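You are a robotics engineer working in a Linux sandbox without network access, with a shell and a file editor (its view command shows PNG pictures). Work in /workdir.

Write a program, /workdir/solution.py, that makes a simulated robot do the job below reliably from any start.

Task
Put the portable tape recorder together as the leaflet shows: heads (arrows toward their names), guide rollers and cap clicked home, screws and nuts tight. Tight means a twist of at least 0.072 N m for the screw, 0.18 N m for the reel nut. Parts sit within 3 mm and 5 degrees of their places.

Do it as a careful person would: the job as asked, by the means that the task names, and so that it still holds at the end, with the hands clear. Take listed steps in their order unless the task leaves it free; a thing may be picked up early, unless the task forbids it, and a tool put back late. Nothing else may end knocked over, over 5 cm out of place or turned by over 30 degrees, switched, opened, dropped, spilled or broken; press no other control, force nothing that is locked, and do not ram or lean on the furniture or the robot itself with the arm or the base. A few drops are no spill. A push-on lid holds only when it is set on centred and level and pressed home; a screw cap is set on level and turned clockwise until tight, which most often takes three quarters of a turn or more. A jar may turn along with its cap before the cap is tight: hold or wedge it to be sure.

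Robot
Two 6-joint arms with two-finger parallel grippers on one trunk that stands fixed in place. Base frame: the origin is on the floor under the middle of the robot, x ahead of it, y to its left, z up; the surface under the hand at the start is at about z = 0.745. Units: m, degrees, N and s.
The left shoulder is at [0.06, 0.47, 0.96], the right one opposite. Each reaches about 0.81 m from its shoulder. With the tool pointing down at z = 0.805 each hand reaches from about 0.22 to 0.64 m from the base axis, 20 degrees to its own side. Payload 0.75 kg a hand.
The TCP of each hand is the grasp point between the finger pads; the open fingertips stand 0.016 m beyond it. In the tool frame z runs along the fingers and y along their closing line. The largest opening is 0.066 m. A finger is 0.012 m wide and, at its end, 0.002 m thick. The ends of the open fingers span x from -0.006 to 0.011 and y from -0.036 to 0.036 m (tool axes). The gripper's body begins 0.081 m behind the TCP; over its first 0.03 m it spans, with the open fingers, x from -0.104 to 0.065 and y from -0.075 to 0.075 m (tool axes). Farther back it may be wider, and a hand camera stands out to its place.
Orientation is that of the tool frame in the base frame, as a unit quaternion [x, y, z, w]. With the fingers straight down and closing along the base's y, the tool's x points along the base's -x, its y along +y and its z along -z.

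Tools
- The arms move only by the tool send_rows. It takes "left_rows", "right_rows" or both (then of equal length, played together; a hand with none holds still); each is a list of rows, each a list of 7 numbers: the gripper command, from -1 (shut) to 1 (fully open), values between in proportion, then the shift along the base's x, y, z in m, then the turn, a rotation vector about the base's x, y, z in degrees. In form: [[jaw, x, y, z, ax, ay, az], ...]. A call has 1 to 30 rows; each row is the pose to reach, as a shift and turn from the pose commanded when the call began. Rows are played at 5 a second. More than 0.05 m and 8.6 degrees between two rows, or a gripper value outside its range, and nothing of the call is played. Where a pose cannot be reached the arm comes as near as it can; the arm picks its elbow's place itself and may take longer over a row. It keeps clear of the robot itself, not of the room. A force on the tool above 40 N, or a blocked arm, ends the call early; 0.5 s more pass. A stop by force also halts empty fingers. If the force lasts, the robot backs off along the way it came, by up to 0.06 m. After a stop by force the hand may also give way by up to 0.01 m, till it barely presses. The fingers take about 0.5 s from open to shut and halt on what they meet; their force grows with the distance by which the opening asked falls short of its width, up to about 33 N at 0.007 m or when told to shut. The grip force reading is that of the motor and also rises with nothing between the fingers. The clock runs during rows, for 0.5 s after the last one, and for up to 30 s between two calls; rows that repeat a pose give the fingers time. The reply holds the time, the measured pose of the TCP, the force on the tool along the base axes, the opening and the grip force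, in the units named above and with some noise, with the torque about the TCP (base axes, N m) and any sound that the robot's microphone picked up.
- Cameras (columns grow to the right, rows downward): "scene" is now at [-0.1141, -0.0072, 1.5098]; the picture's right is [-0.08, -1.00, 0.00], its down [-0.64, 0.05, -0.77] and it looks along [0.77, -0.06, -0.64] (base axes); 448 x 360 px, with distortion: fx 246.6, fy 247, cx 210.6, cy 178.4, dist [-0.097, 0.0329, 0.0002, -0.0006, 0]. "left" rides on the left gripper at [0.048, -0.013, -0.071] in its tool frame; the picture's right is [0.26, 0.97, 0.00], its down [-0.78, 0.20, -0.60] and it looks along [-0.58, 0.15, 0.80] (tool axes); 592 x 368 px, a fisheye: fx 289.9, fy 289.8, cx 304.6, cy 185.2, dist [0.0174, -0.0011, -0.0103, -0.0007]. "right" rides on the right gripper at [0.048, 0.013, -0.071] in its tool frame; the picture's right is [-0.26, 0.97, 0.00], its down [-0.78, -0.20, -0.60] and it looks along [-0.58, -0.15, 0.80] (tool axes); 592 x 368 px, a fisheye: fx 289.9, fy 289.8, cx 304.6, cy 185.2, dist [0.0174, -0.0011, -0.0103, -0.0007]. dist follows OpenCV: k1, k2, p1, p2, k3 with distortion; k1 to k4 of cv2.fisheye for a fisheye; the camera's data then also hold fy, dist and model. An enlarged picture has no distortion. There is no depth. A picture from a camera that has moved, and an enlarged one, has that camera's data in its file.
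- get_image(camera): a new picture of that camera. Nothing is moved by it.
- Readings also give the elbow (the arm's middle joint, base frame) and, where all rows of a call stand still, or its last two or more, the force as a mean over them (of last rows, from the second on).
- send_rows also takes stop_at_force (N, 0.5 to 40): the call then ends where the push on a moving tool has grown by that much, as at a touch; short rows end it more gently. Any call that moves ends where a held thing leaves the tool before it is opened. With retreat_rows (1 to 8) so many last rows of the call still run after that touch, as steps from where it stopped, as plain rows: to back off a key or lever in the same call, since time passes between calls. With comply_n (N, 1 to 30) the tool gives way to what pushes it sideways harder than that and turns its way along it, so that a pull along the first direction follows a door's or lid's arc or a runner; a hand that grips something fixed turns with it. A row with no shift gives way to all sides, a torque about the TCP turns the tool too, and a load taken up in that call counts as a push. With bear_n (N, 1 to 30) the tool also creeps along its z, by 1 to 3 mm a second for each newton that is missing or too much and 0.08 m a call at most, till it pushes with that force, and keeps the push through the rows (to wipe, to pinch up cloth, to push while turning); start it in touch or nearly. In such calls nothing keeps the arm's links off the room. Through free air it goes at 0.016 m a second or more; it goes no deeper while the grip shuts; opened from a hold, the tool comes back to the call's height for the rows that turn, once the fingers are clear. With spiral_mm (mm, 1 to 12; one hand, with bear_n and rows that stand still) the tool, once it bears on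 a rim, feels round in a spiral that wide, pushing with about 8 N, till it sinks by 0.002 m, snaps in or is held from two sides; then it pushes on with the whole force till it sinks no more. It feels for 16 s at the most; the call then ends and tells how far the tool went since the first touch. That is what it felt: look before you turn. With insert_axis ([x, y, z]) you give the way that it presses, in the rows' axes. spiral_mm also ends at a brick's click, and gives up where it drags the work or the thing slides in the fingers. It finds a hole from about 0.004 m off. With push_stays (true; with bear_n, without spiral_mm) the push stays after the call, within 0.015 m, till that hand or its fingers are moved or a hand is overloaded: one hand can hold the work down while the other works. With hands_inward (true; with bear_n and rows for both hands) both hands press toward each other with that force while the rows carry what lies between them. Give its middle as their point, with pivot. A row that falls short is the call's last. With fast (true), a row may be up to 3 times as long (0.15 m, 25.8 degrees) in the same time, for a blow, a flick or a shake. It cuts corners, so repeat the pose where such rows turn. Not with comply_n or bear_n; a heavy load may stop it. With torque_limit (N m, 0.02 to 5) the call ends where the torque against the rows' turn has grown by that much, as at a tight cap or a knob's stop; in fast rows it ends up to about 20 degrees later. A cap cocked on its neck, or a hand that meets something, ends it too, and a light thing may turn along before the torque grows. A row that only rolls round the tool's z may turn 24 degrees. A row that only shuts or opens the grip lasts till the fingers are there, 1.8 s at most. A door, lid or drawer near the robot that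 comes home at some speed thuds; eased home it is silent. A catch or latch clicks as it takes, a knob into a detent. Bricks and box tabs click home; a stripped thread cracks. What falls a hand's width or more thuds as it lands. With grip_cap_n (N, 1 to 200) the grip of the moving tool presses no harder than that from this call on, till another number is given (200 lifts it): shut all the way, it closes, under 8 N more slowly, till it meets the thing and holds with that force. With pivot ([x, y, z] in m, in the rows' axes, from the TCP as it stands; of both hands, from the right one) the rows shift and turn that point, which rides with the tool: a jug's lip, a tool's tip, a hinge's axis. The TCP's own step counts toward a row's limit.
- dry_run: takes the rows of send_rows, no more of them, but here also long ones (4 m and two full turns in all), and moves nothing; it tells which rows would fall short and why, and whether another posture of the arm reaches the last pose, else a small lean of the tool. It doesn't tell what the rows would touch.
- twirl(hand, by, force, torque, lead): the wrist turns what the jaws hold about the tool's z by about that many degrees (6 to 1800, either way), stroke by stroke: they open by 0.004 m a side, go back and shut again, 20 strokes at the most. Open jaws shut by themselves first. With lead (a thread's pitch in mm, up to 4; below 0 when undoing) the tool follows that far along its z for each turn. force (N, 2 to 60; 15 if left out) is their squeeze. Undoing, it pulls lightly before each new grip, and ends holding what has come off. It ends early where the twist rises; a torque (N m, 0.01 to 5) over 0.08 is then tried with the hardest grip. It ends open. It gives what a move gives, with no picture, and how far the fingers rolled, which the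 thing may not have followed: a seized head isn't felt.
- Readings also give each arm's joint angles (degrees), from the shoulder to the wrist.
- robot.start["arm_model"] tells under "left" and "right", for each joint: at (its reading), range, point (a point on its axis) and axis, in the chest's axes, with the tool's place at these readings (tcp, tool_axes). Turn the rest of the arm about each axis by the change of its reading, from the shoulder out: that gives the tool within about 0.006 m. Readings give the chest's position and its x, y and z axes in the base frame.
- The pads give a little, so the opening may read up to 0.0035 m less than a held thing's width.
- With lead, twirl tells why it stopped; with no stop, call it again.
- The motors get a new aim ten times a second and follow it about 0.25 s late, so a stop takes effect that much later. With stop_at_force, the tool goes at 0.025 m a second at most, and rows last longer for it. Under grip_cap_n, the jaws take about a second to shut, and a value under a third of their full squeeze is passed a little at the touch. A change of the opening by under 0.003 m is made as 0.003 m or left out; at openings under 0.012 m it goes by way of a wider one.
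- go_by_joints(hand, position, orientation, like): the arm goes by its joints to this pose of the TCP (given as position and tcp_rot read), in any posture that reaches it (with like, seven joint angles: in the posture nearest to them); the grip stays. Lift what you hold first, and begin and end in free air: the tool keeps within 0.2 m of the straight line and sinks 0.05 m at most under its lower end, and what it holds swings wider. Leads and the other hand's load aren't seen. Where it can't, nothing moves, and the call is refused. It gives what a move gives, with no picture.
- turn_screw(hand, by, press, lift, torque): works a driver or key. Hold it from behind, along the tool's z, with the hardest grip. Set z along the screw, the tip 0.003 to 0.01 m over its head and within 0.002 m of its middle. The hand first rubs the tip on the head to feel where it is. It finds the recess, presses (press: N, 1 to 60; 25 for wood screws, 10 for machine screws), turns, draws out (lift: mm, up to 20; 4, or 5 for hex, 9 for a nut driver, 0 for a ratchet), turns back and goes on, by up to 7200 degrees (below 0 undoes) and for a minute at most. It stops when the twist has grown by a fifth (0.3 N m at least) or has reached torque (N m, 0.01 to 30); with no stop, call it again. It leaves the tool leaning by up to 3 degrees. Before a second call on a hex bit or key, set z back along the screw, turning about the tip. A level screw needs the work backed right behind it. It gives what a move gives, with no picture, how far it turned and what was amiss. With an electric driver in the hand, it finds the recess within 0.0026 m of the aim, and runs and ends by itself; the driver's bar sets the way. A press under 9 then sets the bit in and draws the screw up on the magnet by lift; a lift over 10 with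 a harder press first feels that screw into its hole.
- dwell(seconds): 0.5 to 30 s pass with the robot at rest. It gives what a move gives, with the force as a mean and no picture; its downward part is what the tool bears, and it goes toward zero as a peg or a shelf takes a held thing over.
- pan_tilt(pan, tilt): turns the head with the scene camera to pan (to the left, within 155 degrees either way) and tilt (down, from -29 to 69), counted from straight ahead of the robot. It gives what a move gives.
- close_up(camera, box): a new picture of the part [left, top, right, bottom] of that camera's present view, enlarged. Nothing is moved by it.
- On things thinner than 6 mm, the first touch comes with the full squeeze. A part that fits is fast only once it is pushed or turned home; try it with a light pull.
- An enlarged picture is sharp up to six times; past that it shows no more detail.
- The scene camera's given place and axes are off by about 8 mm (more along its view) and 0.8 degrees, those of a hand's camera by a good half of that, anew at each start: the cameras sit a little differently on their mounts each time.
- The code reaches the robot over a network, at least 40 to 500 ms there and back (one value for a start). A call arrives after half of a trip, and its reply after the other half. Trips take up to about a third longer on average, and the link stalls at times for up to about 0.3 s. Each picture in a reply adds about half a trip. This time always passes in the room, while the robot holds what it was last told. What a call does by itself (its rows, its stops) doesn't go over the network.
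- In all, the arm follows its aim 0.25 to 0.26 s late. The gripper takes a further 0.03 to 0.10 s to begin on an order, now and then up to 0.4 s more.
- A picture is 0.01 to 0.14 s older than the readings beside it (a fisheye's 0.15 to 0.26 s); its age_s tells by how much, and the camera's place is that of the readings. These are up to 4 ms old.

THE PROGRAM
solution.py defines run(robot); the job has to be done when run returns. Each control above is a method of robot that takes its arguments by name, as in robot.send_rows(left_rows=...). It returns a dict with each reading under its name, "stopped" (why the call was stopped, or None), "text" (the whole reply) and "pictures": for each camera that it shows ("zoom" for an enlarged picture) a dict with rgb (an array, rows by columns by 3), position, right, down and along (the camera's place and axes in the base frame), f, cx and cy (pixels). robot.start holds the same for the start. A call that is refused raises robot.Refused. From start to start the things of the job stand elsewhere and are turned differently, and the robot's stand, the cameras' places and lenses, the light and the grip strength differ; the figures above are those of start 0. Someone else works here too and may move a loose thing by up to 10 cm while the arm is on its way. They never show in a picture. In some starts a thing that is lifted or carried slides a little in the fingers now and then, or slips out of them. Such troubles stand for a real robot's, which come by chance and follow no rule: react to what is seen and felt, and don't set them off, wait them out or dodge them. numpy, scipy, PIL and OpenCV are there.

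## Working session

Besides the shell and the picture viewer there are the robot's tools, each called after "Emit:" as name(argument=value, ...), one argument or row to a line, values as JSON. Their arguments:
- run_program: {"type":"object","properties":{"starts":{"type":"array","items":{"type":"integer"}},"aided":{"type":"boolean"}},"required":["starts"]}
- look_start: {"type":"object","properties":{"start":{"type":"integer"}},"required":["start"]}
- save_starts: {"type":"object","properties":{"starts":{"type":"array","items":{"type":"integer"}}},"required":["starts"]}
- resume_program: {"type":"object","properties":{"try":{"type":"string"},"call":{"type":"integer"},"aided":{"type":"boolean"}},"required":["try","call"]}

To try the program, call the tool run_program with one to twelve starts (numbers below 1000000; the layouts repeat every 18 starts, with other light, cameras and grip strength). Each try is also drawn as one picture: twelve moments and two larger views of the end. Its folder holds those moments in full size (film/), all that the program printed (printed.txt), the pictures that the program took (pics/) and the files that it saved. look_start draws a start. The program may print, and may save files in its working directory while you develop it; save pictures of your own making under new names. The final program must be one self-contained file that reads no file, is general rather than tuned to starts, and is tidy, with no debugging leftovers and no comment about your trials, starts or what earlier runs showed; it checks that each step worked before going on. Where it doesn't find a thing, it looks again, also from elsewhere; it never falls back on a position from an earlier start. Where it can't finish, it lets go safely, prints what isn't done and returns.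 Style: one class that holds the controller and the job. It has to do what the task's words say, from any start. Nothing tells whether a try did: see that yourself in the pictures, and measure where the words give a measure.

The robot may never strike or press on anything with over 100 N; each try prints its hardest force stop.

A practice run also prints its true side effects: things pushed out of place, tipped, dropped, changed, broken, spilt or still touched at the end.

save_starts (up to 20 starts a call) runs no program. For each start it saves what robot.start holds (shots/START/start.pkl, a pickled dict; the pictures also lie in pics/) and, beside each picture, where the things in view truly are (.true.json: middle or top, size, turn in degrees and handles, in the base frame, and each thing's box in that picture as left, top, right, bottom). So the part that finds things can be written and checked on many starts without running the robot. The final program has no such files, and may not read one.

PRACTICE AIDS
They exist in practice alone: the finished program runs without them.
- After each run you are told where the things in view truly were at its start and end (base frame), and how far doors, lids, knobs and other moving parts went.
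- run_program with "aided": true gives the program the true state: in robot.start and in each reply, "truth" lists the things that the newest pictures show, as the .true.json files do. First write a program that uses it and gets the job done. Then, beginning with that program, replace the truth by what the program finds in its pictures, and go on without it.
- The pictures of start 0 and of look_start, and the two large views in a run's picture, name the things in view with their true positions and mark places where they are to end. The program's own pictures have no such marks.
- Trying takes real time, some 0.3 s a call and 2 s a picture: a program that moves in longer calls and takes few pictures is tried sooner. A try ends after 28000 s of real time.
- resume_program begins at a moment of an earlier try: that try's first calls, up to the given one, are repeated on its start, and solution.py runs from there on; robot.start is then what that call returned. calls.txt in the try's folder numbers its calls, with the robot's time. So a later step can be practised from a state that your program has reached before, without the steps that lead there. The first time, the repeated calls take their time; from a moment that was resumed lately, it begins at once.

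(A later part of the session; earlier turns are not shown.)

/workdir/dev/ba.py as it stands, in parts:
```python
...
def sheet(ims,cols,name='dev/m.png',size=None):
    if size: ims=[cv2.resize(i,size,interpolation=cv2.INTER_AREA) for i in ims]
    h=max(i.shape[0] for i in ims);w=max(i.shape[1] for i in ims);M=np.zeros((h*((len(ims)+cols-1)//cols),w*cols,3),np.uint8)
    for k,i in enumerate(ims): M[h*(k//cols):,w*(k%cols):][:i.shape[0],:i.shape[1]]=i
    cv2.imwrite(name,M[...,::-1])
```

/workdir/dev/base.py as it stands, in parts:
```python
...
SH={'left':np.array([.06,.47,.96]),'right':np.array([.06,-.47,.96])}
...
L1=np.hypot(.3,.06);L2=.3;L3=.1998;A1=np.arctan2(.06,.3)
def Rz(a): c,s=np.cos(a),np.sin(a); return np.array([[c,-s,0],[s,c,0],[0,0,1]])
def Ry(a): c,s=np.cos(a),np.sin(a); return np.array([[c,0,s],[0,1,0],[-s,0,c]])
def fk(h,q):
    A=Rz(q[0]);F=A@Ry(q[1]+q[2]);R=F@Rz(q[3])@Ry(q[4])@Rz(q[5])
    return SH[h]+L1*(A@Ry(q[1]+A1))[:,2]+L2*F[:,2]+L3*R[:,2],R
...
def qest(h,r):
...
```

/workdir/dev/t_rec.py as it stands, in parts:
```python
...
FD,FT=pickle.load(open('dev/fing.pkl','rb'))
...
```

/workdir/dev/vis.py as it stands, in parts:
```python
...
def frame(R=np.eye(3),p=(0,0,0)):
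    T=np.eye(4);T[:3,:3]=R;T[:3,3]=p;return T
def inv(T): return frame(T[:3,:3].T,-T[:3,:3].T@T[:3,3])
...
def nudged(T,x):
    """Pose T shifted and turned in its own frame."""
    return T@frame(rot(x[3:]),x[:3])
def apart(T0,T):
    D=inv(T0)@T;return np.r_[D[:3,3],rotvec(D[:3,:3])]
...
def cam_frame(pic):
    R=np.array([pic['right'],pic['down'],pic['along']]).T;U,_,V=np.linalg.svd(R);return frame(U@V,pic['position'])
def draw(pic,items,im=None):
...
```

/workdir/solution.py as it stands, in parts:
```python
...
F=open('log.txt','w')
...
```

View /workdir/dev/m.png

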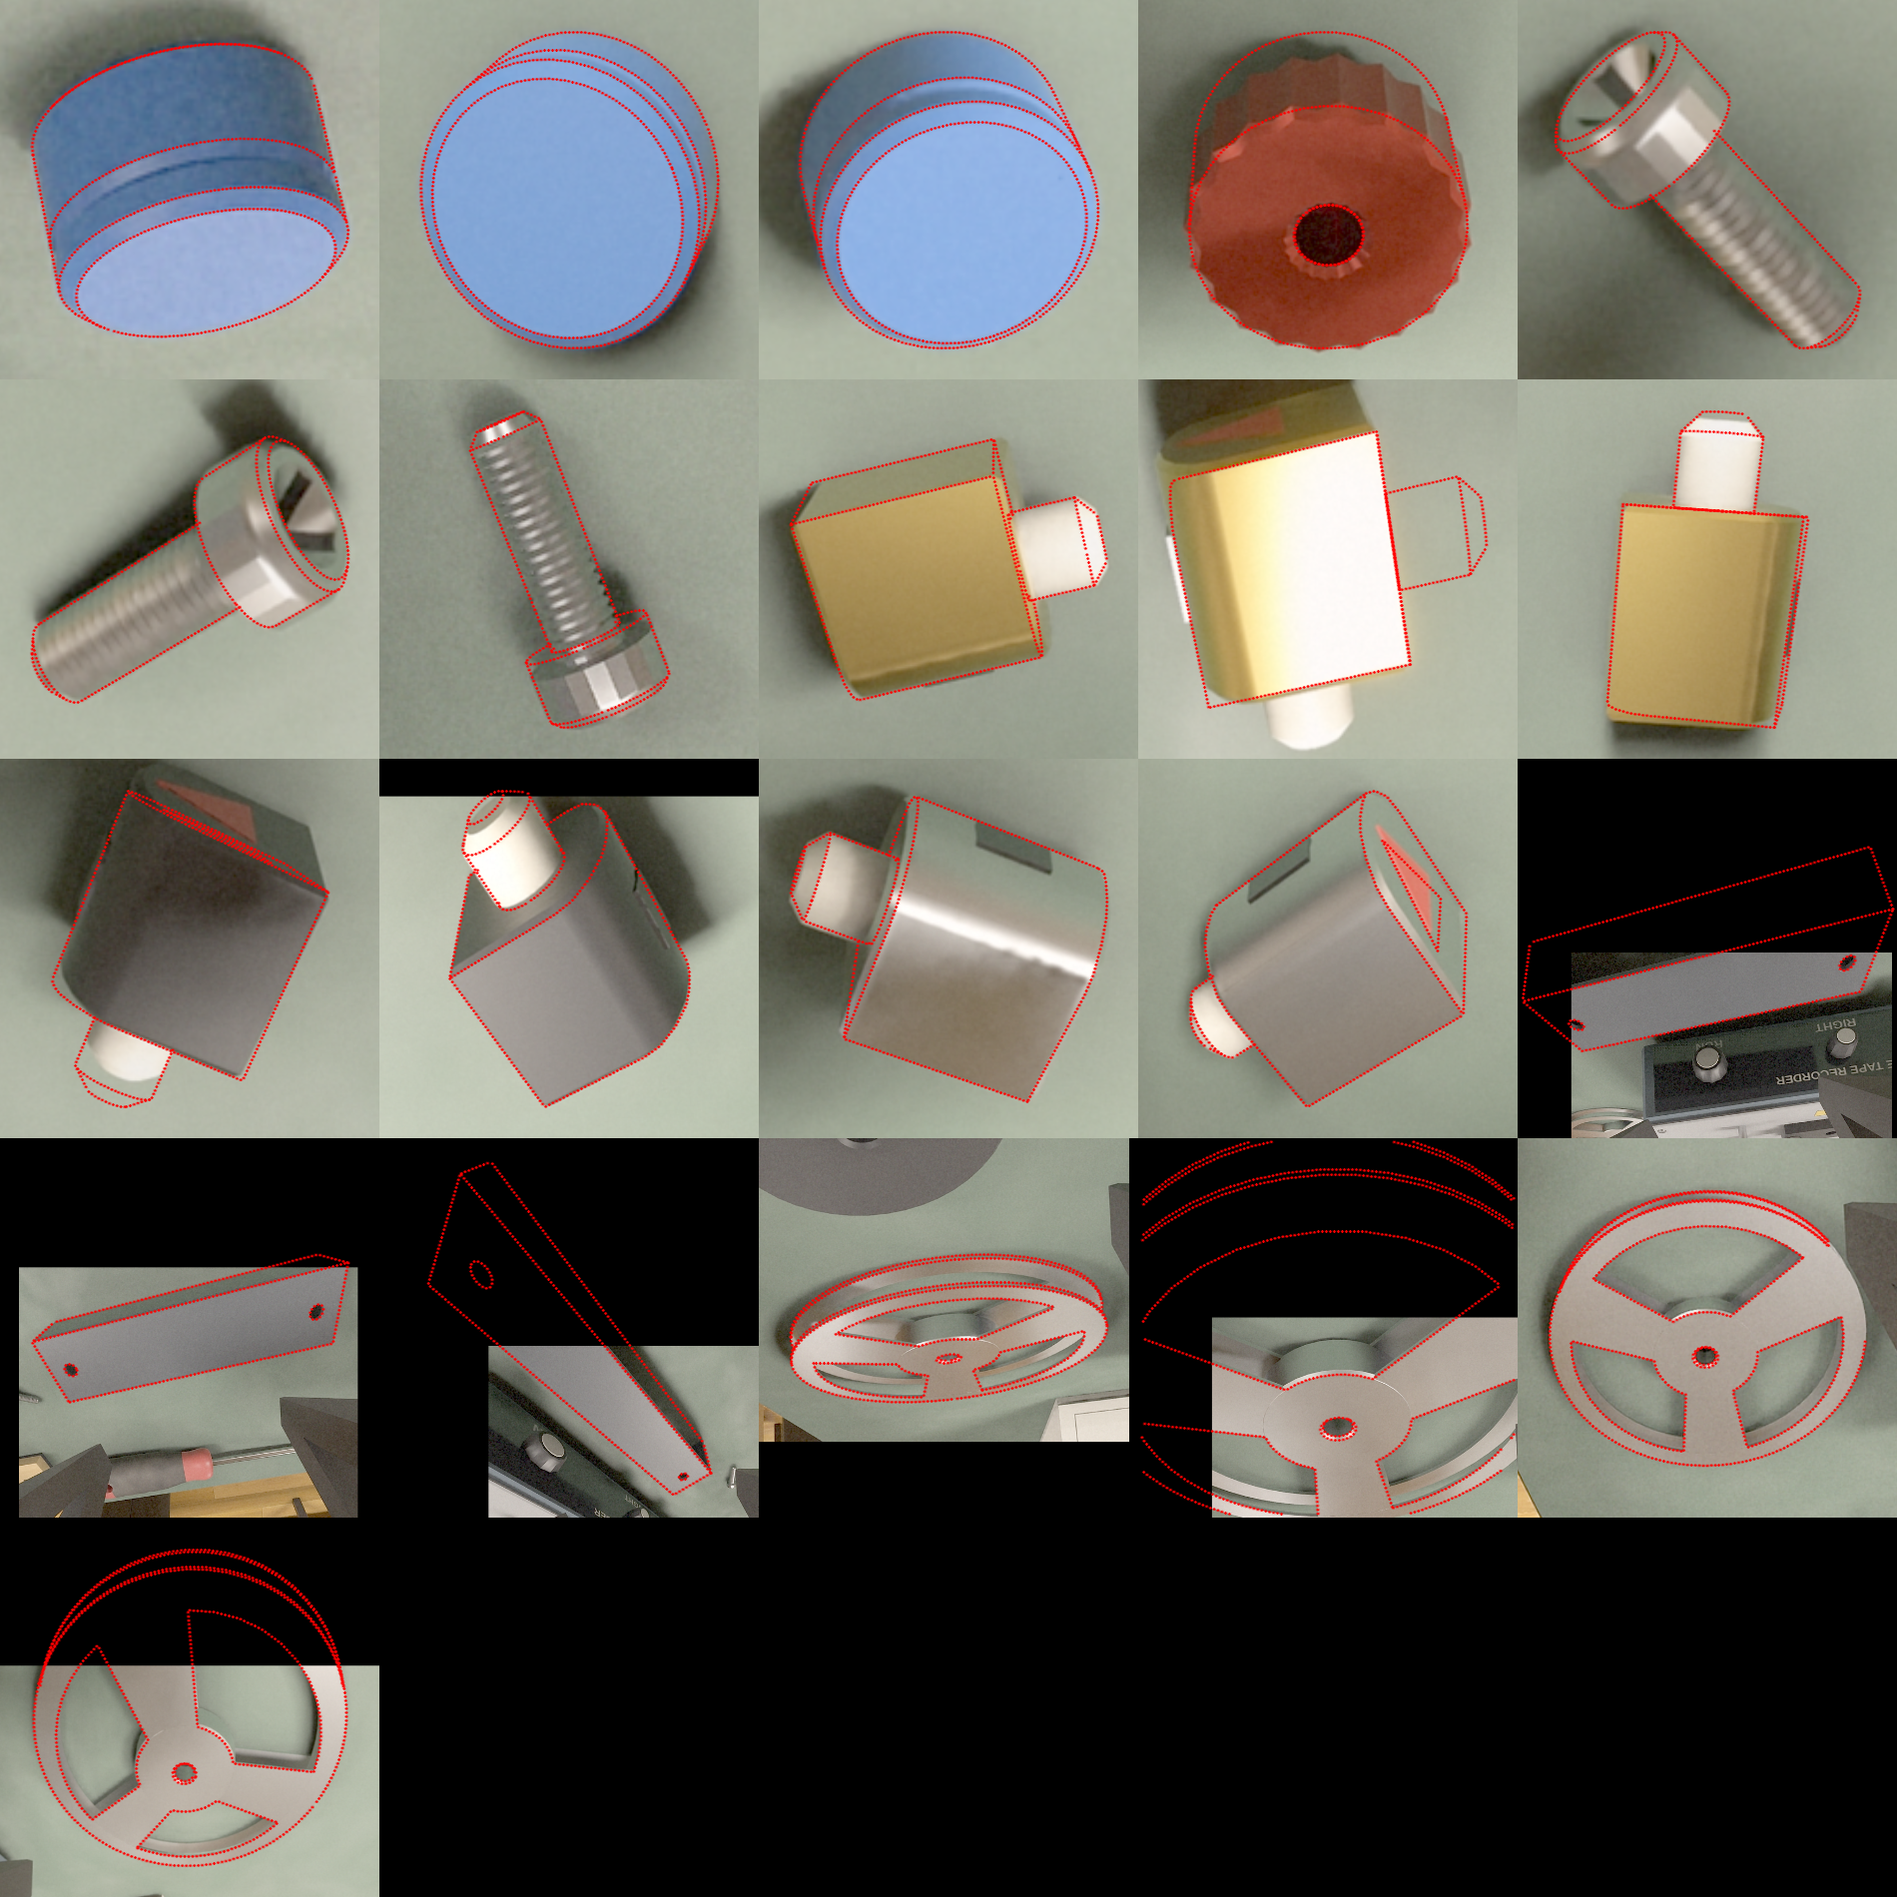

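```bash
cd /workdir
cat > dev/t_arm.py <<'E'
import sys; sys.path.insert(0,'dev')
from ba import *
from t_rec import FT
V=pickle.load(open('dev/recviews2.pkl','rb'));V=V if isinstance(V,list) else V[1]
V=[v for v in V if v['l']['cam']=='right'];h='right'
Q=[qest(h,v['l']['r'])[0] for v in V]
def loads(q):
    p,R=fk(h,q);w=p-L3*R[:,2];g=w+.11*R[:,2];el=SH[h]+L1*(Rz(q[0])@Ry(q[1]+A1))[:,2];F=Rz(q[0])@Ry(q[1]+q[2])
    ax=[None,Rz(q[0])[:,1],Rz(q[0])[:,1],F[:,2],(F@Rz(q[3]))[:,1]];pts=[None,SH[h],el,w,w];t=np.zeros(6)
    ms=[(.8,(SH[h]+el)/2,1),(.9,(el+w)/2,2),(.95,g,4)]
    for j in range(1,5): t[j]=sum(np.cross(c-pts[j],[0,0,-9.81*m])@ax[j] for m,c,k in ms if k>=j)
    return t
def res(x,use):
    out=[]
    for v,q in zip(V,Q):
        p,R=fk(h,q+x[:6]+(x[16:22]*loads(q) if use else 0))
        Rw=frame(Rz(np.radians(-91)+x[15]),np.array([.5905,-.114,.8145])+x[12:15])
        tool=Rw@inv(v['T'])@nudged(FT[h],x[6:12]);e=apart(frame(R,p),tool);out.append(np.r_[e[:3]*1000,np.degrees(e[3:])*2])
    return np.array(out)
sd=np.r_[np.ones(6)*.04,np.ones(3)*.001,np.ones(3)*.01,.002,.002,.002,.01,np.ones(6)*.02]
for use in (0,1):
    s=least_squares(lambda x:np.r_[res(x,use).ravel(),x/sd*.5],np.zeros(22),x_scale=sd);x=s.x
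    print('joint',np.degrees(x[:6]),'cam',x[6:9]*1e3,np.degrees(x[9:12]),'rec',x[12:15]*1e3,np.degrees(x[15]),'k',np.degrees(x[16:]))
    r=res(x,use);print('rms',r.std(0)*[1,1,1,.5,.5,.5])
for q,e in zip(Q,r): print(np.degrees(q).round(0),e*[1,1,1,.5,.5,.5])
E
python3 dev/t_arm.py
```

```text
joint [ 0.59  0.04 -0.08 -1.34  0.12 -3.76] cam [-1.22 -0.25  0.24] [-0.1   0.69  0.24] rec [-0.96 -0.13 -1.06] -0.42712096936550237 k [0. 0. 0. 0. 0. 0.]
rms [0.45 0.45 0.27 0.18 0.21 0.07]
joint [ 0.59  0.37 -0.61 -1.35  0.16 -3.75] cam [-1.23 -0.23  0.46] [-0.1   0.69  0.23] rec [-0.86 -0.05 -1.27] -0.4349917376035676 k [ 0.   -0.03  0.12  0.11 -0.27  0.  ]
rms [0.45 0.45 0.24 0.17 0.2  0.07]
[39. 28. 79. -1. 49.  1.] [ 0.04  0.11 -0.28  0.01 -0.12 -0.05]
[32. 28. 79. -0. 64.  1.] [ 0.51  0.07  0.27  0.16  0.01 -0.1 ]
[ 36.  28.  89. -30.  46.  63.] [ 0.17 -0.07  0.06  0.09  0.05 -0.05]
[36. 36. 75.  4. 36. -6.] [-0.12  0.59  0.53  0.12 -0.15 -0.07]
[31. 35. 76. -8. 43. 15.] [ 0.18  0.01 -0.13  0.25  0.04  0.03]
[ 37.  34.  74.  12.  58. -37.] [-0.15  0.4   0.36  0.11 -0.15 -0.11]
[36. 35. 62. -3. 80. 35.] [-0.32 -0.36 -0.06 -0.    0.2   0.09]
[  35.   39.   55.   -0.   88. -145.] [ 0.45 -0.3  -0.05  0.04 -0.26  0.09]
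[ 34.  39.  55.   0.  87. -76.] [ 0.55 -0.99 -0.14 -0.44 -0.19 -0.01]
[ 32.  36.  62.  -0.  84. 101.] [-1.18 -0.32 -0.38  0.07  0.5  -0.02]
[ 52.  31.  86. -30.  50.  69.] [-0.26  0.67 -0.24 -0.17  0.16  0.08]
[37. 21. 83. -0. 79. 17.] [ 0.44 -0.05  0.06 -0.02 -0.2  -0.06]
[27. 38. 71.  3. 33. -4.] [ 0.31 -0.35 -0.03 -0.02  0.12  0.09]
[41. 41. 66.  4. 35. -6.] [-0.33  0.65 -0.08 -0.17 -0.16  0.05]
```

```bash
cd /workdir
cat > dev/t_mos.py <<'E'
import sys; sys.path.insert(0,'dev')
from ba import *
def mosaic(tiles,f=1200):
    c=[np.array([[0,0],t['rgb'].shape[1::-1]])-(t['cx'],t['cy']) for t in tiles];c=np.array([k*f/t['f'] for k,t in zip(c,tiles)])
    lo,hi=c[:,0].min(0),c[:,1].max(0);size=tuple((hi-lo).astype(int).tolist());acc=np.zeros((*size[::-1],4),np.float32)
    for t in tiles:
        k=f/t['f'];h,w=t['rgb'].shape[:2];wt=np.minimum.outer(np.minimum(np.arange(h),np.arange(h)[::-1]),np.minimum(np.arange(w),np.arange(w)[::-1])).clip(0,20)[...,None]+.01
        acc+=cv2.warpAffine(np.dstack([t['rgb']*wt,wt]).astype(np.float32),np.array([[k,0,-k*t['cx']-lo[0]],[0,k,-k*t['cy']-lo[1]]]),size)
    return dict(tiles[0],rgb=(acc[...,:3]/acc[...,3:].clip(1e-6)).astype(np.uint8),f=f,cx=-lo[0],cy=-lo[1])
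if __name__=='__main__':
    ims=[]
    for s in sys.argv[1:]:
        L=pickle.load(open(f'runs/009_start{s}/log.pkl','rb'));t=[l['pic'] for l in L if l['tag']=='tile'];print([round(p['f']) for p in t],np.ptp([p['along'] for p in t],axis=0))
        ims.append(mosaic(t)['rgb'])
    sheet(ims,1)
E
python3 dev/t_mos.py 1 4 7
```

```text
[1192, 1259, 1286, 1257, 1187, 1182, 1251, 1278, 1247, 1176] [0. 0. 0.]
[1156, 1219, 1245, 1216, 1150, 1146, 1210, 1236, 1207, 1140] [0. 0. 0.]
[1033, 1097, 1096, 1030, 1025, 1091, 1090, 1022] [0. 0. 0.]
```

View /workdir/dev/m.png

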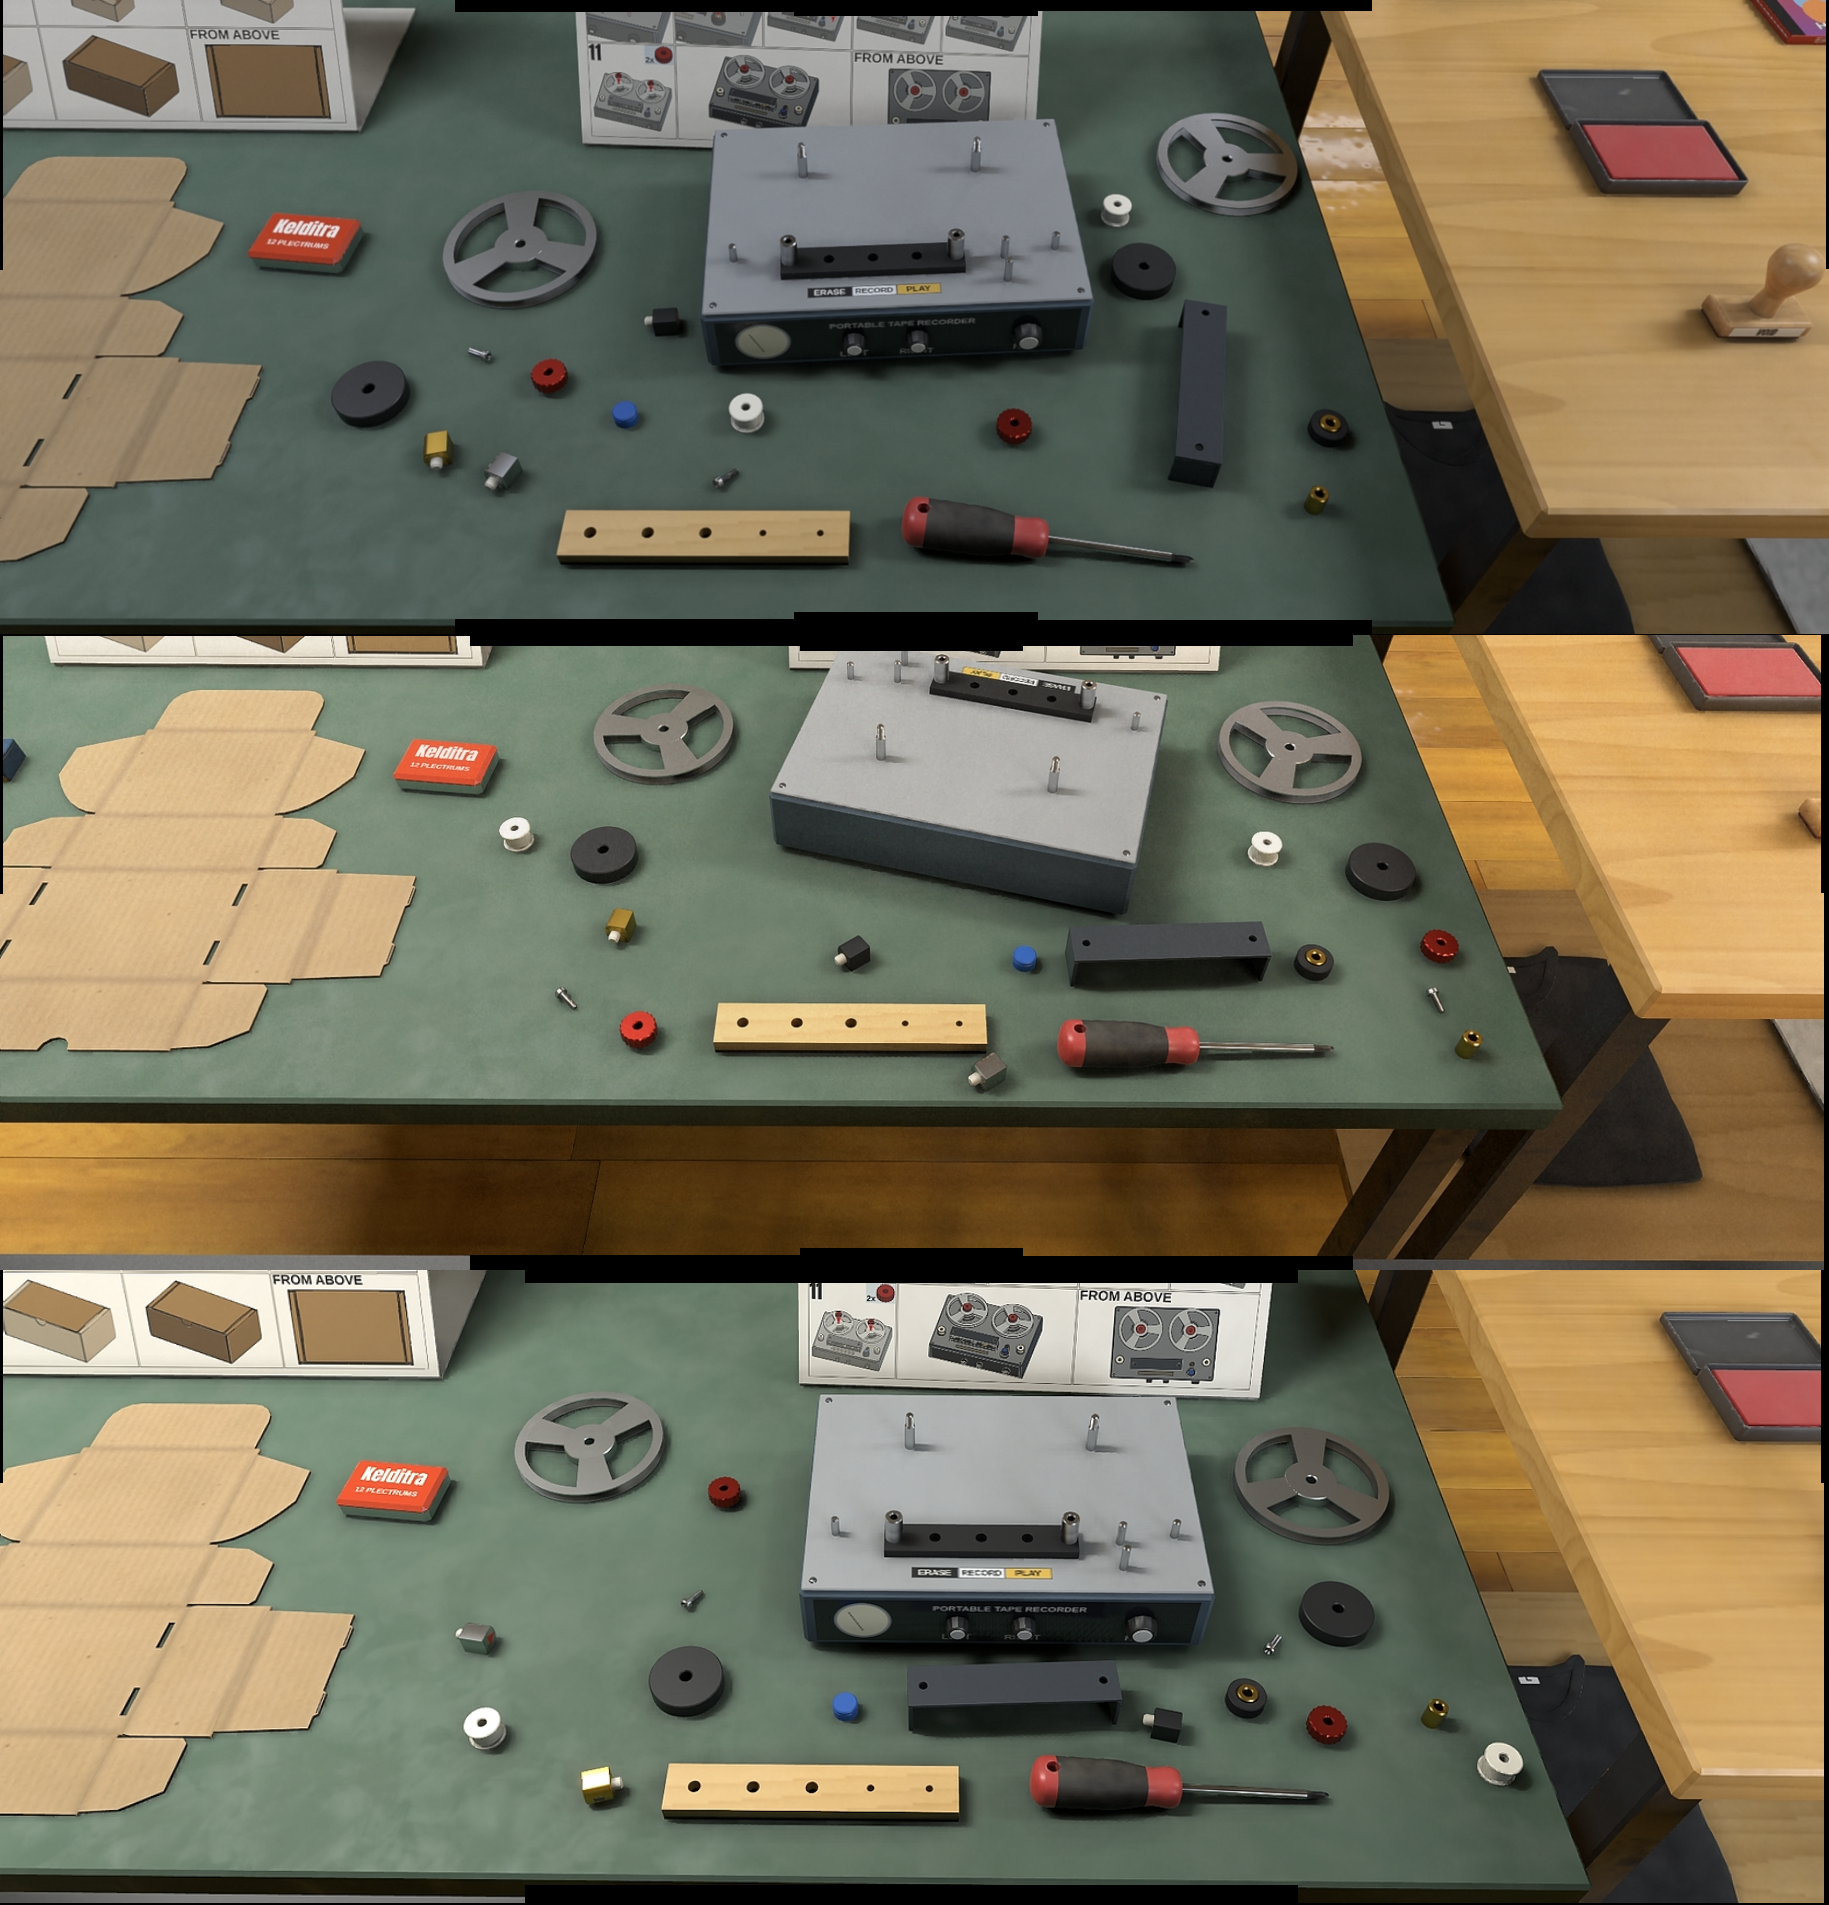

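```bash
cd /workdir; cat > dev/t_col.py <<'E'
import sys; sys.path.insert(0,'dev')
from t_mos import *
ims=[]
for s in range(10):
    L=pickle.load(open(f'runs/009_start{s}/log.pkl','rb'));pic=mosaic([l['pic'] for l in L if l['tag']=='tile'])
    l=np.log(cv2.GaussianBlur(pic['rgb'].astype(np.float32),(0,0),1)+6)
    a,b=l[...,0]-l[...,1],l[...,2]-l[...,1];g=(a<-.08)&(a+b<-.15)&(b<.08)
    a0,b0=np.median(a[g]),np.median(b[g]);m=(np.hypot(a-a0,b-b0)<.07)
    lum=l.mean(2);print(s,'mat',round(a0,2),round(b0,2),'sd',a[g].std().round(3),b[g].std().round(3),np.exp(np.percentile(lum[m],[2,50,98])).round())
    w=m.astype(np.float32);sm=lambda x:cv2.resize(cv2.GaussianBlur(cv2.resize(x,None,fx=1/8,fy=1/8,interpolation=cv2.INTER_AREA),(0,0),5),x.shape[::-1])
    F=np.dstack([x-(sm(x*w)+1e-3*np.median(x[m]))/(sm(w)+1e-3) for x in (lum,a,b)])
    if s in (1,4,7): ims.append(np.hstack([(np.dstack([F[...,0]*70+128]*3)).clip(0,255),(np.dstack([F[...,1]*350+80,np.full_like(a,80),F[...,2]*350+80])).clip(0,255)]).astype(np.uint8)[:,np.r_[400:1500,400+a.shape[1]:1500+a.shape[1]]])
sheet(ims,1,size=(1760,500))
E
python3 dev/t_col.py
```

```text
0 mat -0.09 -0.18 sd 0.012 0.016 [ 25. 103. 128.]
1 mat -0.17 -0.08 sd 0.017 0.02 [ 29.  87. 100.]
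2 mat -0.09 -0.21 sd 0.008 0.02 [ 39. 114. 137.]
3 mat -0.18 -0.09 sd 0.022 0.025 [ 35. 114. 140.]
4 mat -0.13 -0.16 sd 0.014 0.023 [ 62. 118. 142.]
5 mat -0.1 -0.14 sd 0.014 0.017 [ 30. 107. 127.]
6 mat -0.22 -0.03 sd 0.031 0.038 [ 40. 140. 171.]
7 mat -0.15 -0.15 sd 0.018 0.021 [ 36. 114. 141.]
8 mat -0.16 -0.14 sd 0.021 0.021 [ 31. 114. 143.]
9 mat -0.16 -0.13 sd 0.019 0.02 [ 28. 108. 134.]
```

View /workdir/dev/m.png

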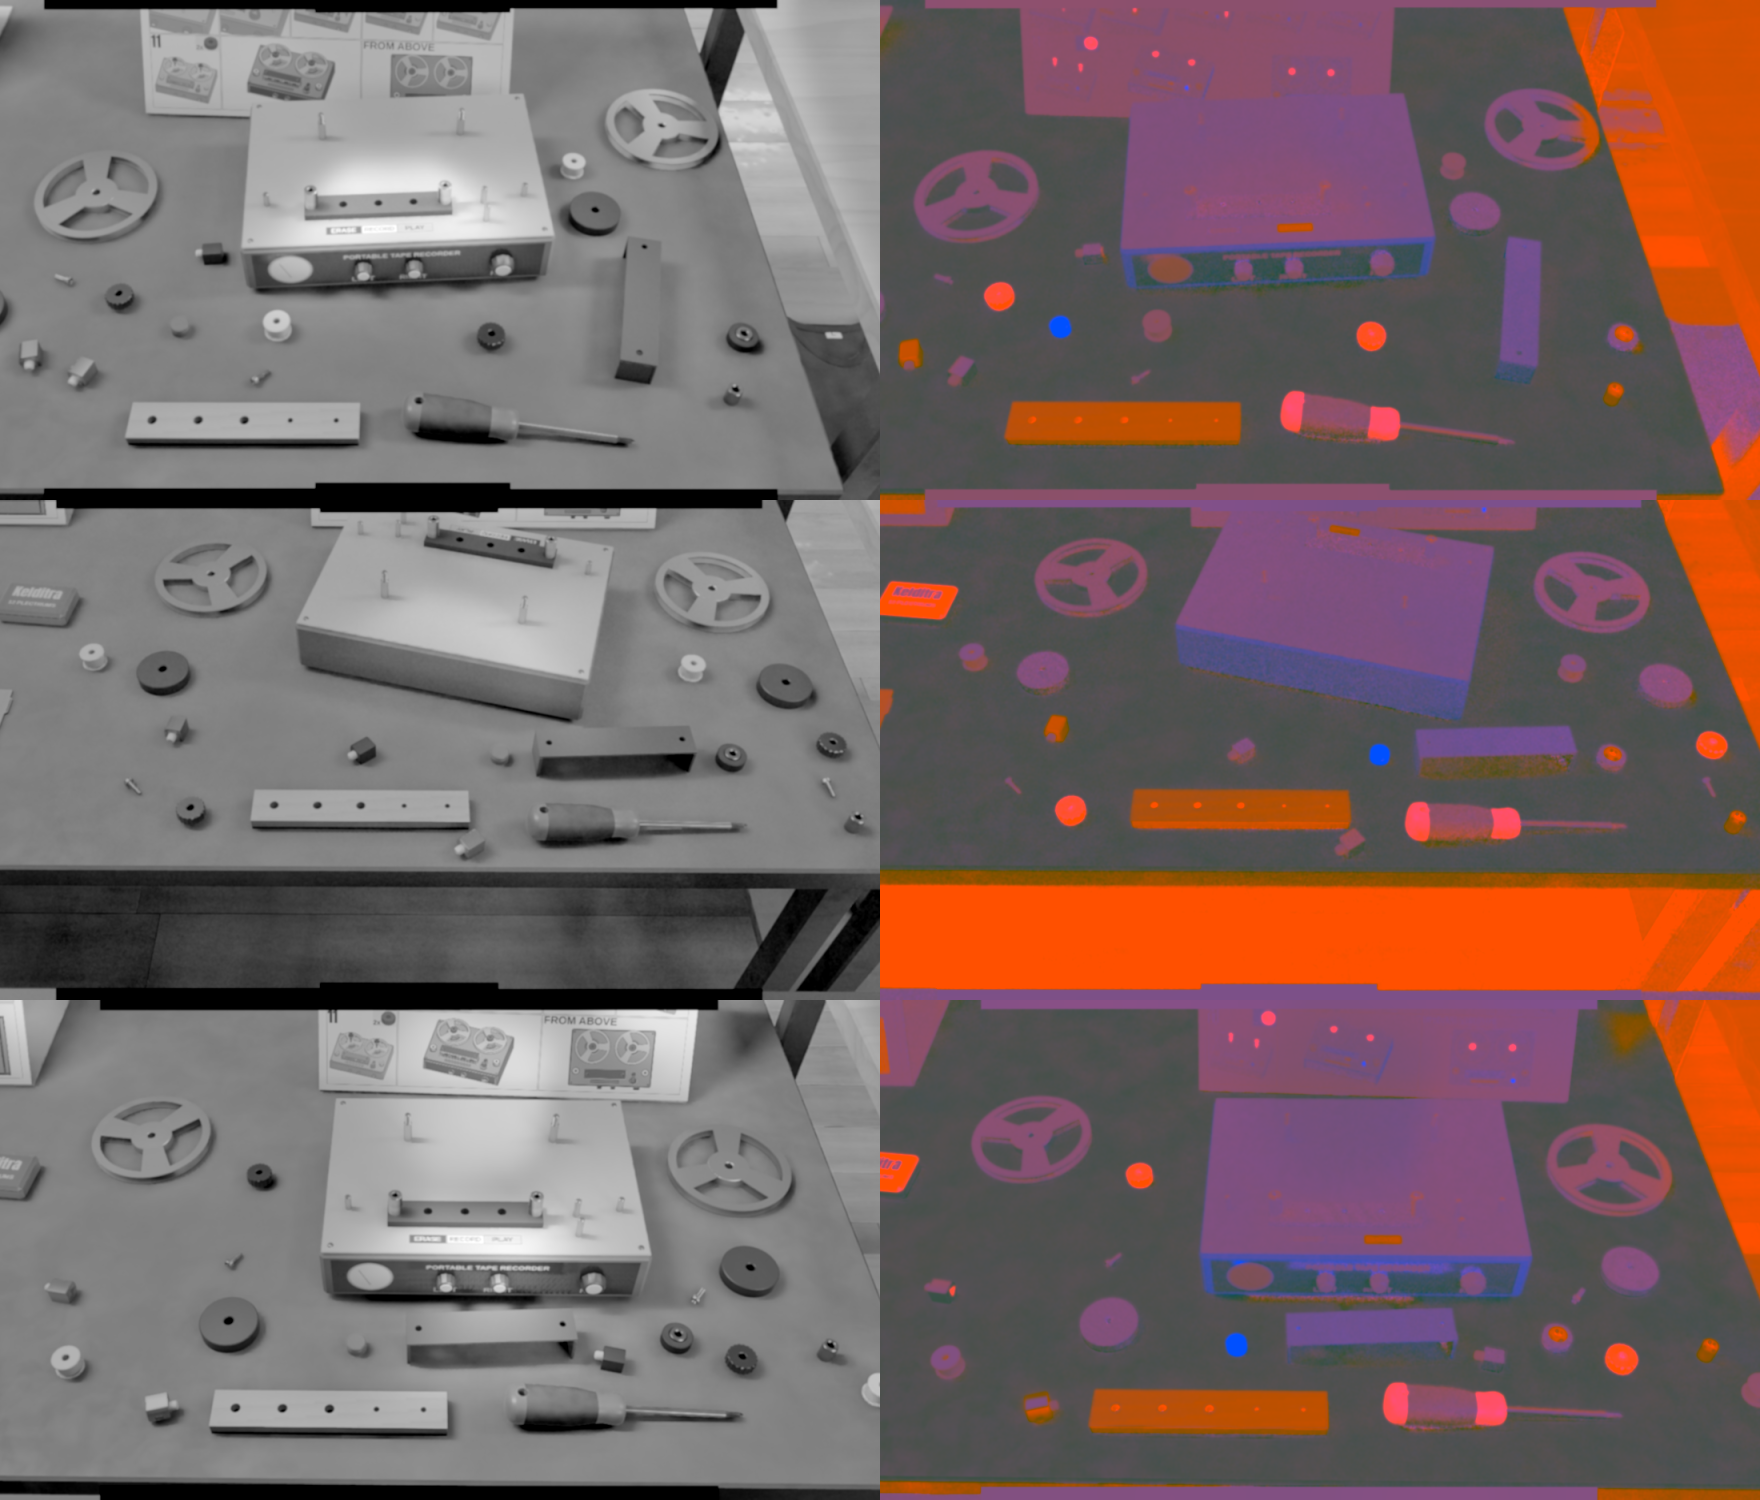

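```bash
mkdir -p /workdir/dev/src; cd /workdir/dev/src; cat > a_geom.py <<'E'
"""Assembles the portable tape recorder with two arms, guided by models fitted to the cameras' pictures.

Poses are 4 x 4 matrices in metres. Shapes are written in millimetres, angles in degrees; joint angles are radians.
"""
from types import SimpleNamespace

import cv2
import numpy as np
from scipy.spatial import ConvexHull
from scipy.spatial.transform import Rotation

MM = 1e-3
TABLE = 0.745
DECK = 69.5 * MM
HANDS = ("left", "right")


# ---------------------------------------------------------------- poses

def frame(axes=np.eye(3), origin=(0, 0, 0)):
    pose = np.eye(4)
    pose[:3, :3], pose[:3, 3] = axes, origin
    return pose


def shift(x=0, y=0, z=0):
    """A translation in millimetres."""
    return frame(origin=np.array([x, y, z], float) * MM)


def turn(axis, degrees):
    """Rotations about "x", "y" or "z", one for each angle given."""
    angle = np.radians(degrees)
    i, j = {"x": (1, 2), "y": (2, 0), "z": (0, 1)}[axis]
    pose = np.broadcast_to(np.eye(4), np.shape(angle) + (4, 4)).copy()
    pose[..., i, i] = pose[..., j, j] = np.cos(angle)
    pose[..., j, i], pose[..., i, j] = np.sin(angle), -np.sin(angle)
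    return pose


def inv(pose):
    return np.linalg.inv(pose)


def carry(pose, points):
    return np.asarray(points) @ pose[:3, :3].T + pose[:3, 3]


def unit(vectors):
    vectors = np.asarray(vectors, float)
    return vectors / np.maximum(np.linalg.norm(vectors, axis=-1, keepdims=True), 1e-12)


def rotvec(axes):
    return Rotation.from_matrix(axes).as_rotvec()


def nudged(pose, step):
    """The pose after a shift and a turn (six numbers) in its own frame."""
    return pose @ frame(Rotation.from_rotvec(step[3:]).as_matrix(), step[:3])


def apart(pose, other):
    """The step that nudges one pose into the other."""
    between = inv(pose) @ other
    return np.r_[between[:3, 3], rotvec(between[:3, :3])]


def spread(millimetres, degrees):
    """The covariance of a step."""
    return np.diag(np.r_[np.ones(3) * millimetres * MM, np.radians(np.ones(3) * degrees)] ** 2)


def seen_from(pose, covariance):
    """A covariance of steps in one frame, restated in the frame in which that one has the given pose."""
    lever = np.zeros((6, 6))
    lever[:3, :3] = lever[3:, 3:] = pose[:3, :3]
    lever[:3, 3:] = np.cross(pose[:3, 3], pose[:3, :3].T).T
    return lever @ covariance @ lever.T


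def yaw_of(pose):
    return np.degrees(np.arctan2(pose[..., 1, 0], pose[..., 0, 0]))


def tilt_of(pose):
    return np.degrees(np.arccos(np.clip(pose[..., 2, 2], -1, 1)))


def wrapped(degrees, period=360):
    return (degrees + period / 2) % period - period / 2


def righted(pose):
    """The pose with its z turned straight up the shortest way."""
    axis = unit(np.cross(pose[:3, 2], (0, 0, 1))) * np.radians(tilt_of(pose))
    return frame(Rotation.from_rotvec(axis).as_matrix() @ pose[:3, :3], pose[:3, 3])


def swung(pose, centre, degrees):
    """The pose turned about the vertical through a point."""
    return frame(origin=centre) @ turn("z", degrees) @ frame(origin=-np.asarray(centre)) @ pose


def leaning(azimuth, tilt):
    """A tool that points down and leans toward the azimuth; with a positive tilt its camera is underneath."""
    return turn("z", azimuth) @ turn("y", 180 - np.asarray(tilt))


# ---------------------------------------------------------------- arms

SHOULDER = {"left": np.array([0.06, 0.47, 0.96]), "right": np.array([0.06, -0.47, 0.96])}
UPPER_ARM, FOREARM, WRIST = np.hypot(0.3, 0.06), 0.3, 0.1998
ELBOW_SET = np.arctan2(0.06, 0.3)


def tool_at(hand, joints):
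    """Forward kinematics: waist, shoulder, elbow, forearm roll, wrist pitch, wrist roll."""
    waist, shoulder, elbow, roll, pitch, spin = np.degrees(joints).T
    base = turn("z", waist)
    upper = base @ turn("y", shoulder + np.degrees(ELBOW_SET))
    fore = base @ turn("y", shoulder + elbow)
    tool = fore @ turn("z", roll) @ turn("y", pitch) @ turn("z", spin)
    links = UPPER_ARM * upper[..., :3, 2] + FOREARM * fore[..., :3, 2] + WRIST * tool[..., :3, 2]
    tool[..., :3, 3] = SHOULDER[hand] + links
    return tool


def wrist_of(hand, tool):
    return tool[..., :3, 3] - WRIST * tool[..., :3, 2] - SHOULDER[hand]


def joints_for(hand, tool):
    """Inverse kinematics with the elbow up; a pose too far away gets the stretched arm."""
    wrist = wrist_of(hand, tool)
    far = np.linalg.norm(wrist, axis=-1).clip(0.05, UPPER_ARM + FOREARM - 1e-5)
    waist = np.arctan2(wrist[..., 1], wrist[..., 0])
    slope = np.arctan2(np.hypot(wrist[..., 0], wrist[..., 1]), wrist[..., 2])
    upper = slope - np.arccos((UPPER_ARM ** 2 + far ** 2 - FOREARM ** 2) / (2 * UPPER_ARM * far))
    fore = slope + np.arccos((FOREARM ** 2 + far ** 2 - UPPER_ARM ** 2) / (2 * FOREARM * far))
    rest = turn("y", -np.degrees(fore)) @ turn("z", -np.degrees(waist)) @ tool
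    return np.stack([waist, upper - ELBOW_SET, fore - upper + ELBOW_SET, np.arctan2(rest[..., 1, 2], rest[..., 0, 2]),
                     np.arccos(rest[..., 2, 2].clip(-1, 1)), np.arctan2(rest[..., 2, 1], -rest[..., 2, 0])], -1)


def ramp(value, easy, limit):
    """A cost that grows from 0 at the easy value to 1 at the limit and is infinite past it."""
    share = np.maximum((value - easy) / (limit - easy), 0)
    return np.where(share > 1, np.inf, share ** 2)


def strain(hand, tool):
    """How awkward tool poses are for an arm; infinite where it cannot take them."""
    wrist = wrist_of(hand, tool)
    _, _, _, roll, pitch, spin = np.moveaxis(np.degrees(joints_for(hand, tool)), -1, 0)
    return (2 * ramp(np.linalg.norm(wrist, axis=-1), 0.55, 0.598) + ramp(np.hypot(wrist[..., 0], wrist[..., 1]), 0.28, 0.19)
            + ramp(wrist[..., 0], 0.1, 0.0) + ramp(abs(roll), 40, 150) + ramp(pitch, 40, 15) + ramp(pitch, 90, 106)
            + ramp(abs(spin), 60, 166) / 2)
E
cat > b_shapes.py <<'E'


# ---------------------------------------------------------------- shapes
# A shape is a list of pieces. A piece has edges to look for (rows of two ends, the normals of the two faces that meet
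# there, and whether the edge is sharp), or it is a convex lump that hides things, or a painted patch.

def piece(points, edges=np.zeros((0, 13)), planes=None, paint=None, facing=None):
    return [SimpleNamespace(points=points, edges=edges, planes=planes, paint=paint, facing=facing)]


def disc(radius, x=0, y=0, corners=24):
    angle = np.arange(corners) * 2 * np.pi / corners
    return np.c_[x + radius * np.cos(angle), y + radius * np.sin(angle)]


def oblong(x0, x1, y0, y1):
    return np.array([[x0, y0], [x1, y0], [x1, y1], [x0, y1]], float)


def level(outline, z):
    return np.c_[outline, np.full(len(outline), float(z))] * MM


def lump(points, paint=None):
    return piece(points, planes=np.unique(ConvexHull(points).equations.round(6), axis=0), paint=paint)


def core(radius, z0, z1, paint=None, x=0, y=0):
    """The inside of a turned body: it hides and is painted, but has no edges of its own."""
    ring = disc(radius - 0.1, x, y, 32 if radius > 20 else 16)
    return lump(np.vstack([level(ring, z0), level(ring, z1)]), paint)


def mark(outline, z, paint=None):
    """A closed line on a face that looks up."""
    ring = level(outline, z)
    up = np.tile((0., 0., 1.), (len(ring), 1))
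    return piece(ring, np.c_[ring, np.roll(ring, -1, 0), up, up, up[:, 2]], paint=paint, facing=up[0])


def loft(low, high, paint=None, rims=(True, True), creases=True):
    """The convex body between two level rings of corners that run anticlockwise."""
    next_low, next_high, one = np.roll(low, -1, 0), np.roll(high, -1, 0), np.ones((len(low), 1))
    side = unit(np.cross(next_low - low, high - low))
    before = np.roll(side, 1, 0)
    edges = [np.c_[low, high, side, before, creases & ((side * before).sum(1) < 0.8)]]
    if rims[0]:
        edges.append(np.c_[low, next_low, side, one * (0, 0, -1), one * creases])
    if rims[1]:
        edges.append(np.c_[high, next_high, side, one * (0, 0, 1), one * creases])
    body = lump(np.vstack([low, high]), paint)
    body[0].edges = np.vstack(edges)
    return body


def prism(outline, z0, z1, paint=None, **options):
    return loft(level(outline, z0), level(outline, z1), paint, **options)


def lathe(profile, x=0, y=0):
    """The edges of a turned surface. Its profile (radius, z) has the material on its left; its ends are not edges."""
    profile = np.array(profile, float)
    corners = int(np.clip(12 * np.sqrt(profile[:, 0].max()), 20, 96))
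    angle, one = (np.arange(corners) + 0.5) * 2 * np.pi / corners, np.ones((corners, 1))
    steps = unit(np.diff(profile, axis=0))
    faces = [np.c_[dz * np.cos(angle), dz * np.sin(angle), -dr * one] for dr, dz in steps]
    rings = [level(disc(radius, x, y, corners), z) for radius, z in profile]
    edges = [np.c_[rings[i], np.roll(rings[i], -1, 0), faces[i - 1], faces[i], one] for i in range(1, len(steps))]
    edges += [np.c_[rings[i], rings[i + 1], faces[i], np.roll(faces[i], 1, 0), 0 * one]
              for i in range(len(steps)) if steps[i, 1] > 0.1]
    return piece(np.vstack(rings), np.vstack(edges))


def placed(shape, pose):
    axes, moved = pose[:3, :3], []
    for old in shape:
        edges, planes = old.edges, old.planes
        edges = np.c_[carry(pose, edges[:, :3]), carry(pose, edges[:, 3:6]),
                      edges[:, 6:9] @ axes.T, edges[:, 9:12] @ axes.T, edges[:, 12]]
        if planes is not None:
            normals = planes[:, :3] @ axes.T
            planes = np.c_[normals, planes[:, 3] - normals @ pose[:3, 3]]
        moved += piece(carry(pose, old.points), edges, planes, old.paint, None if old.facing is None else axes @ old.facing)
    return moved


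def lumps(shape):
    return [each for each in shape if each.planes is not None]


def corners_of(shape):
    return np.vstack([each.points for each in lumps(shape)])


def barrel(radius, z0, z1):
    return [(0, z0), (radius - 0.8, z0), (radius, z0 + 0.8), (radius, z1 - 0.8), (radius - 0.8, z1)]


def bore(radius, top):
    return [(radius + 0.8, top), (radius, top - 0.8), (radius, top - 5)]


def pin(radius, z0, z1, x, y):
    return (lathe([(radius, z0), (radius, z1 - 1), (radius - 1, z1), (0, z1)], x, y)
            + core(radius, z0, z1 - 0.9, None, x, y))


def head_shape(paint):
    half = [(1.5, -8.7), (3.8, -8.3), (6.4, -7.2), (8.4, -5.4), (9, -3.5), (9, 8.8)]
    body = prism(np.array(half + [(-x, y) for x, y in half[::-1]]), 0, 18, paint)
    peg = lathe([(0, -8), (2.1, -8), (3.87, -6.3), (3.87, 0)]) + core(3.87, -6.4, 0, "white") + core(2.1, -7.9, -6, "white")
    return body + peg + mark([(0, -6), (5, 4), (-5, 4)], 18, "red")


def cover_shape():
    holes = mark(disc(3.15, -64), 34) + mark(disc(3.15, 64), 34)
    walls = prism(oblong(-75, -72, -16.5, 16.5), 0, 34, "dark") + prism(oblong(72, 75, -16.5, 16.5), 0, 34, "dark")
    for wall in walls:
        wall.edges = wall.edges[np.minimum(wall.edges[:, 2], wall.edges[:, 5]) < 30 * MM]
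    top = prism(oblong(-75, 75, -16.5, 16.5), 31, 34, "dark", rims=(False, True))
    back = prism(oblong(-75, 75, 14, 16.5), 0, 31, "dark", rims=(True, False))
    return top + walls + back + holes


def reel_shape():
    shape = lathe([(9, 11)] + bore(4.3, 11)) + core(63.5, 9.8, 10.1, "steel") + core(22, 0.1, 10)
    for z in (1.3, 11):
        shape += lathe([(55, z - 1.3), (63.5, z - 1.3), (63.5, z), (55, z)])
    outer, inner = np.radians(np.linspace(15.75, 104.25, 12)), np.radians(np.linspace(91.5, 28.5, 8))
    window = mark(np.r_[np.c_[np.cos(outer), np.sin(outer)] * 55, np.c_[np.cos(inner), np.sin(inner)] * 21.2], 11, "gap")
    return shape + [each for angle in (0, 120, 240) for each in placed(window, turn("z", angle))]


def guide_shape():
    profile = barrel(12.5, 0, 18)
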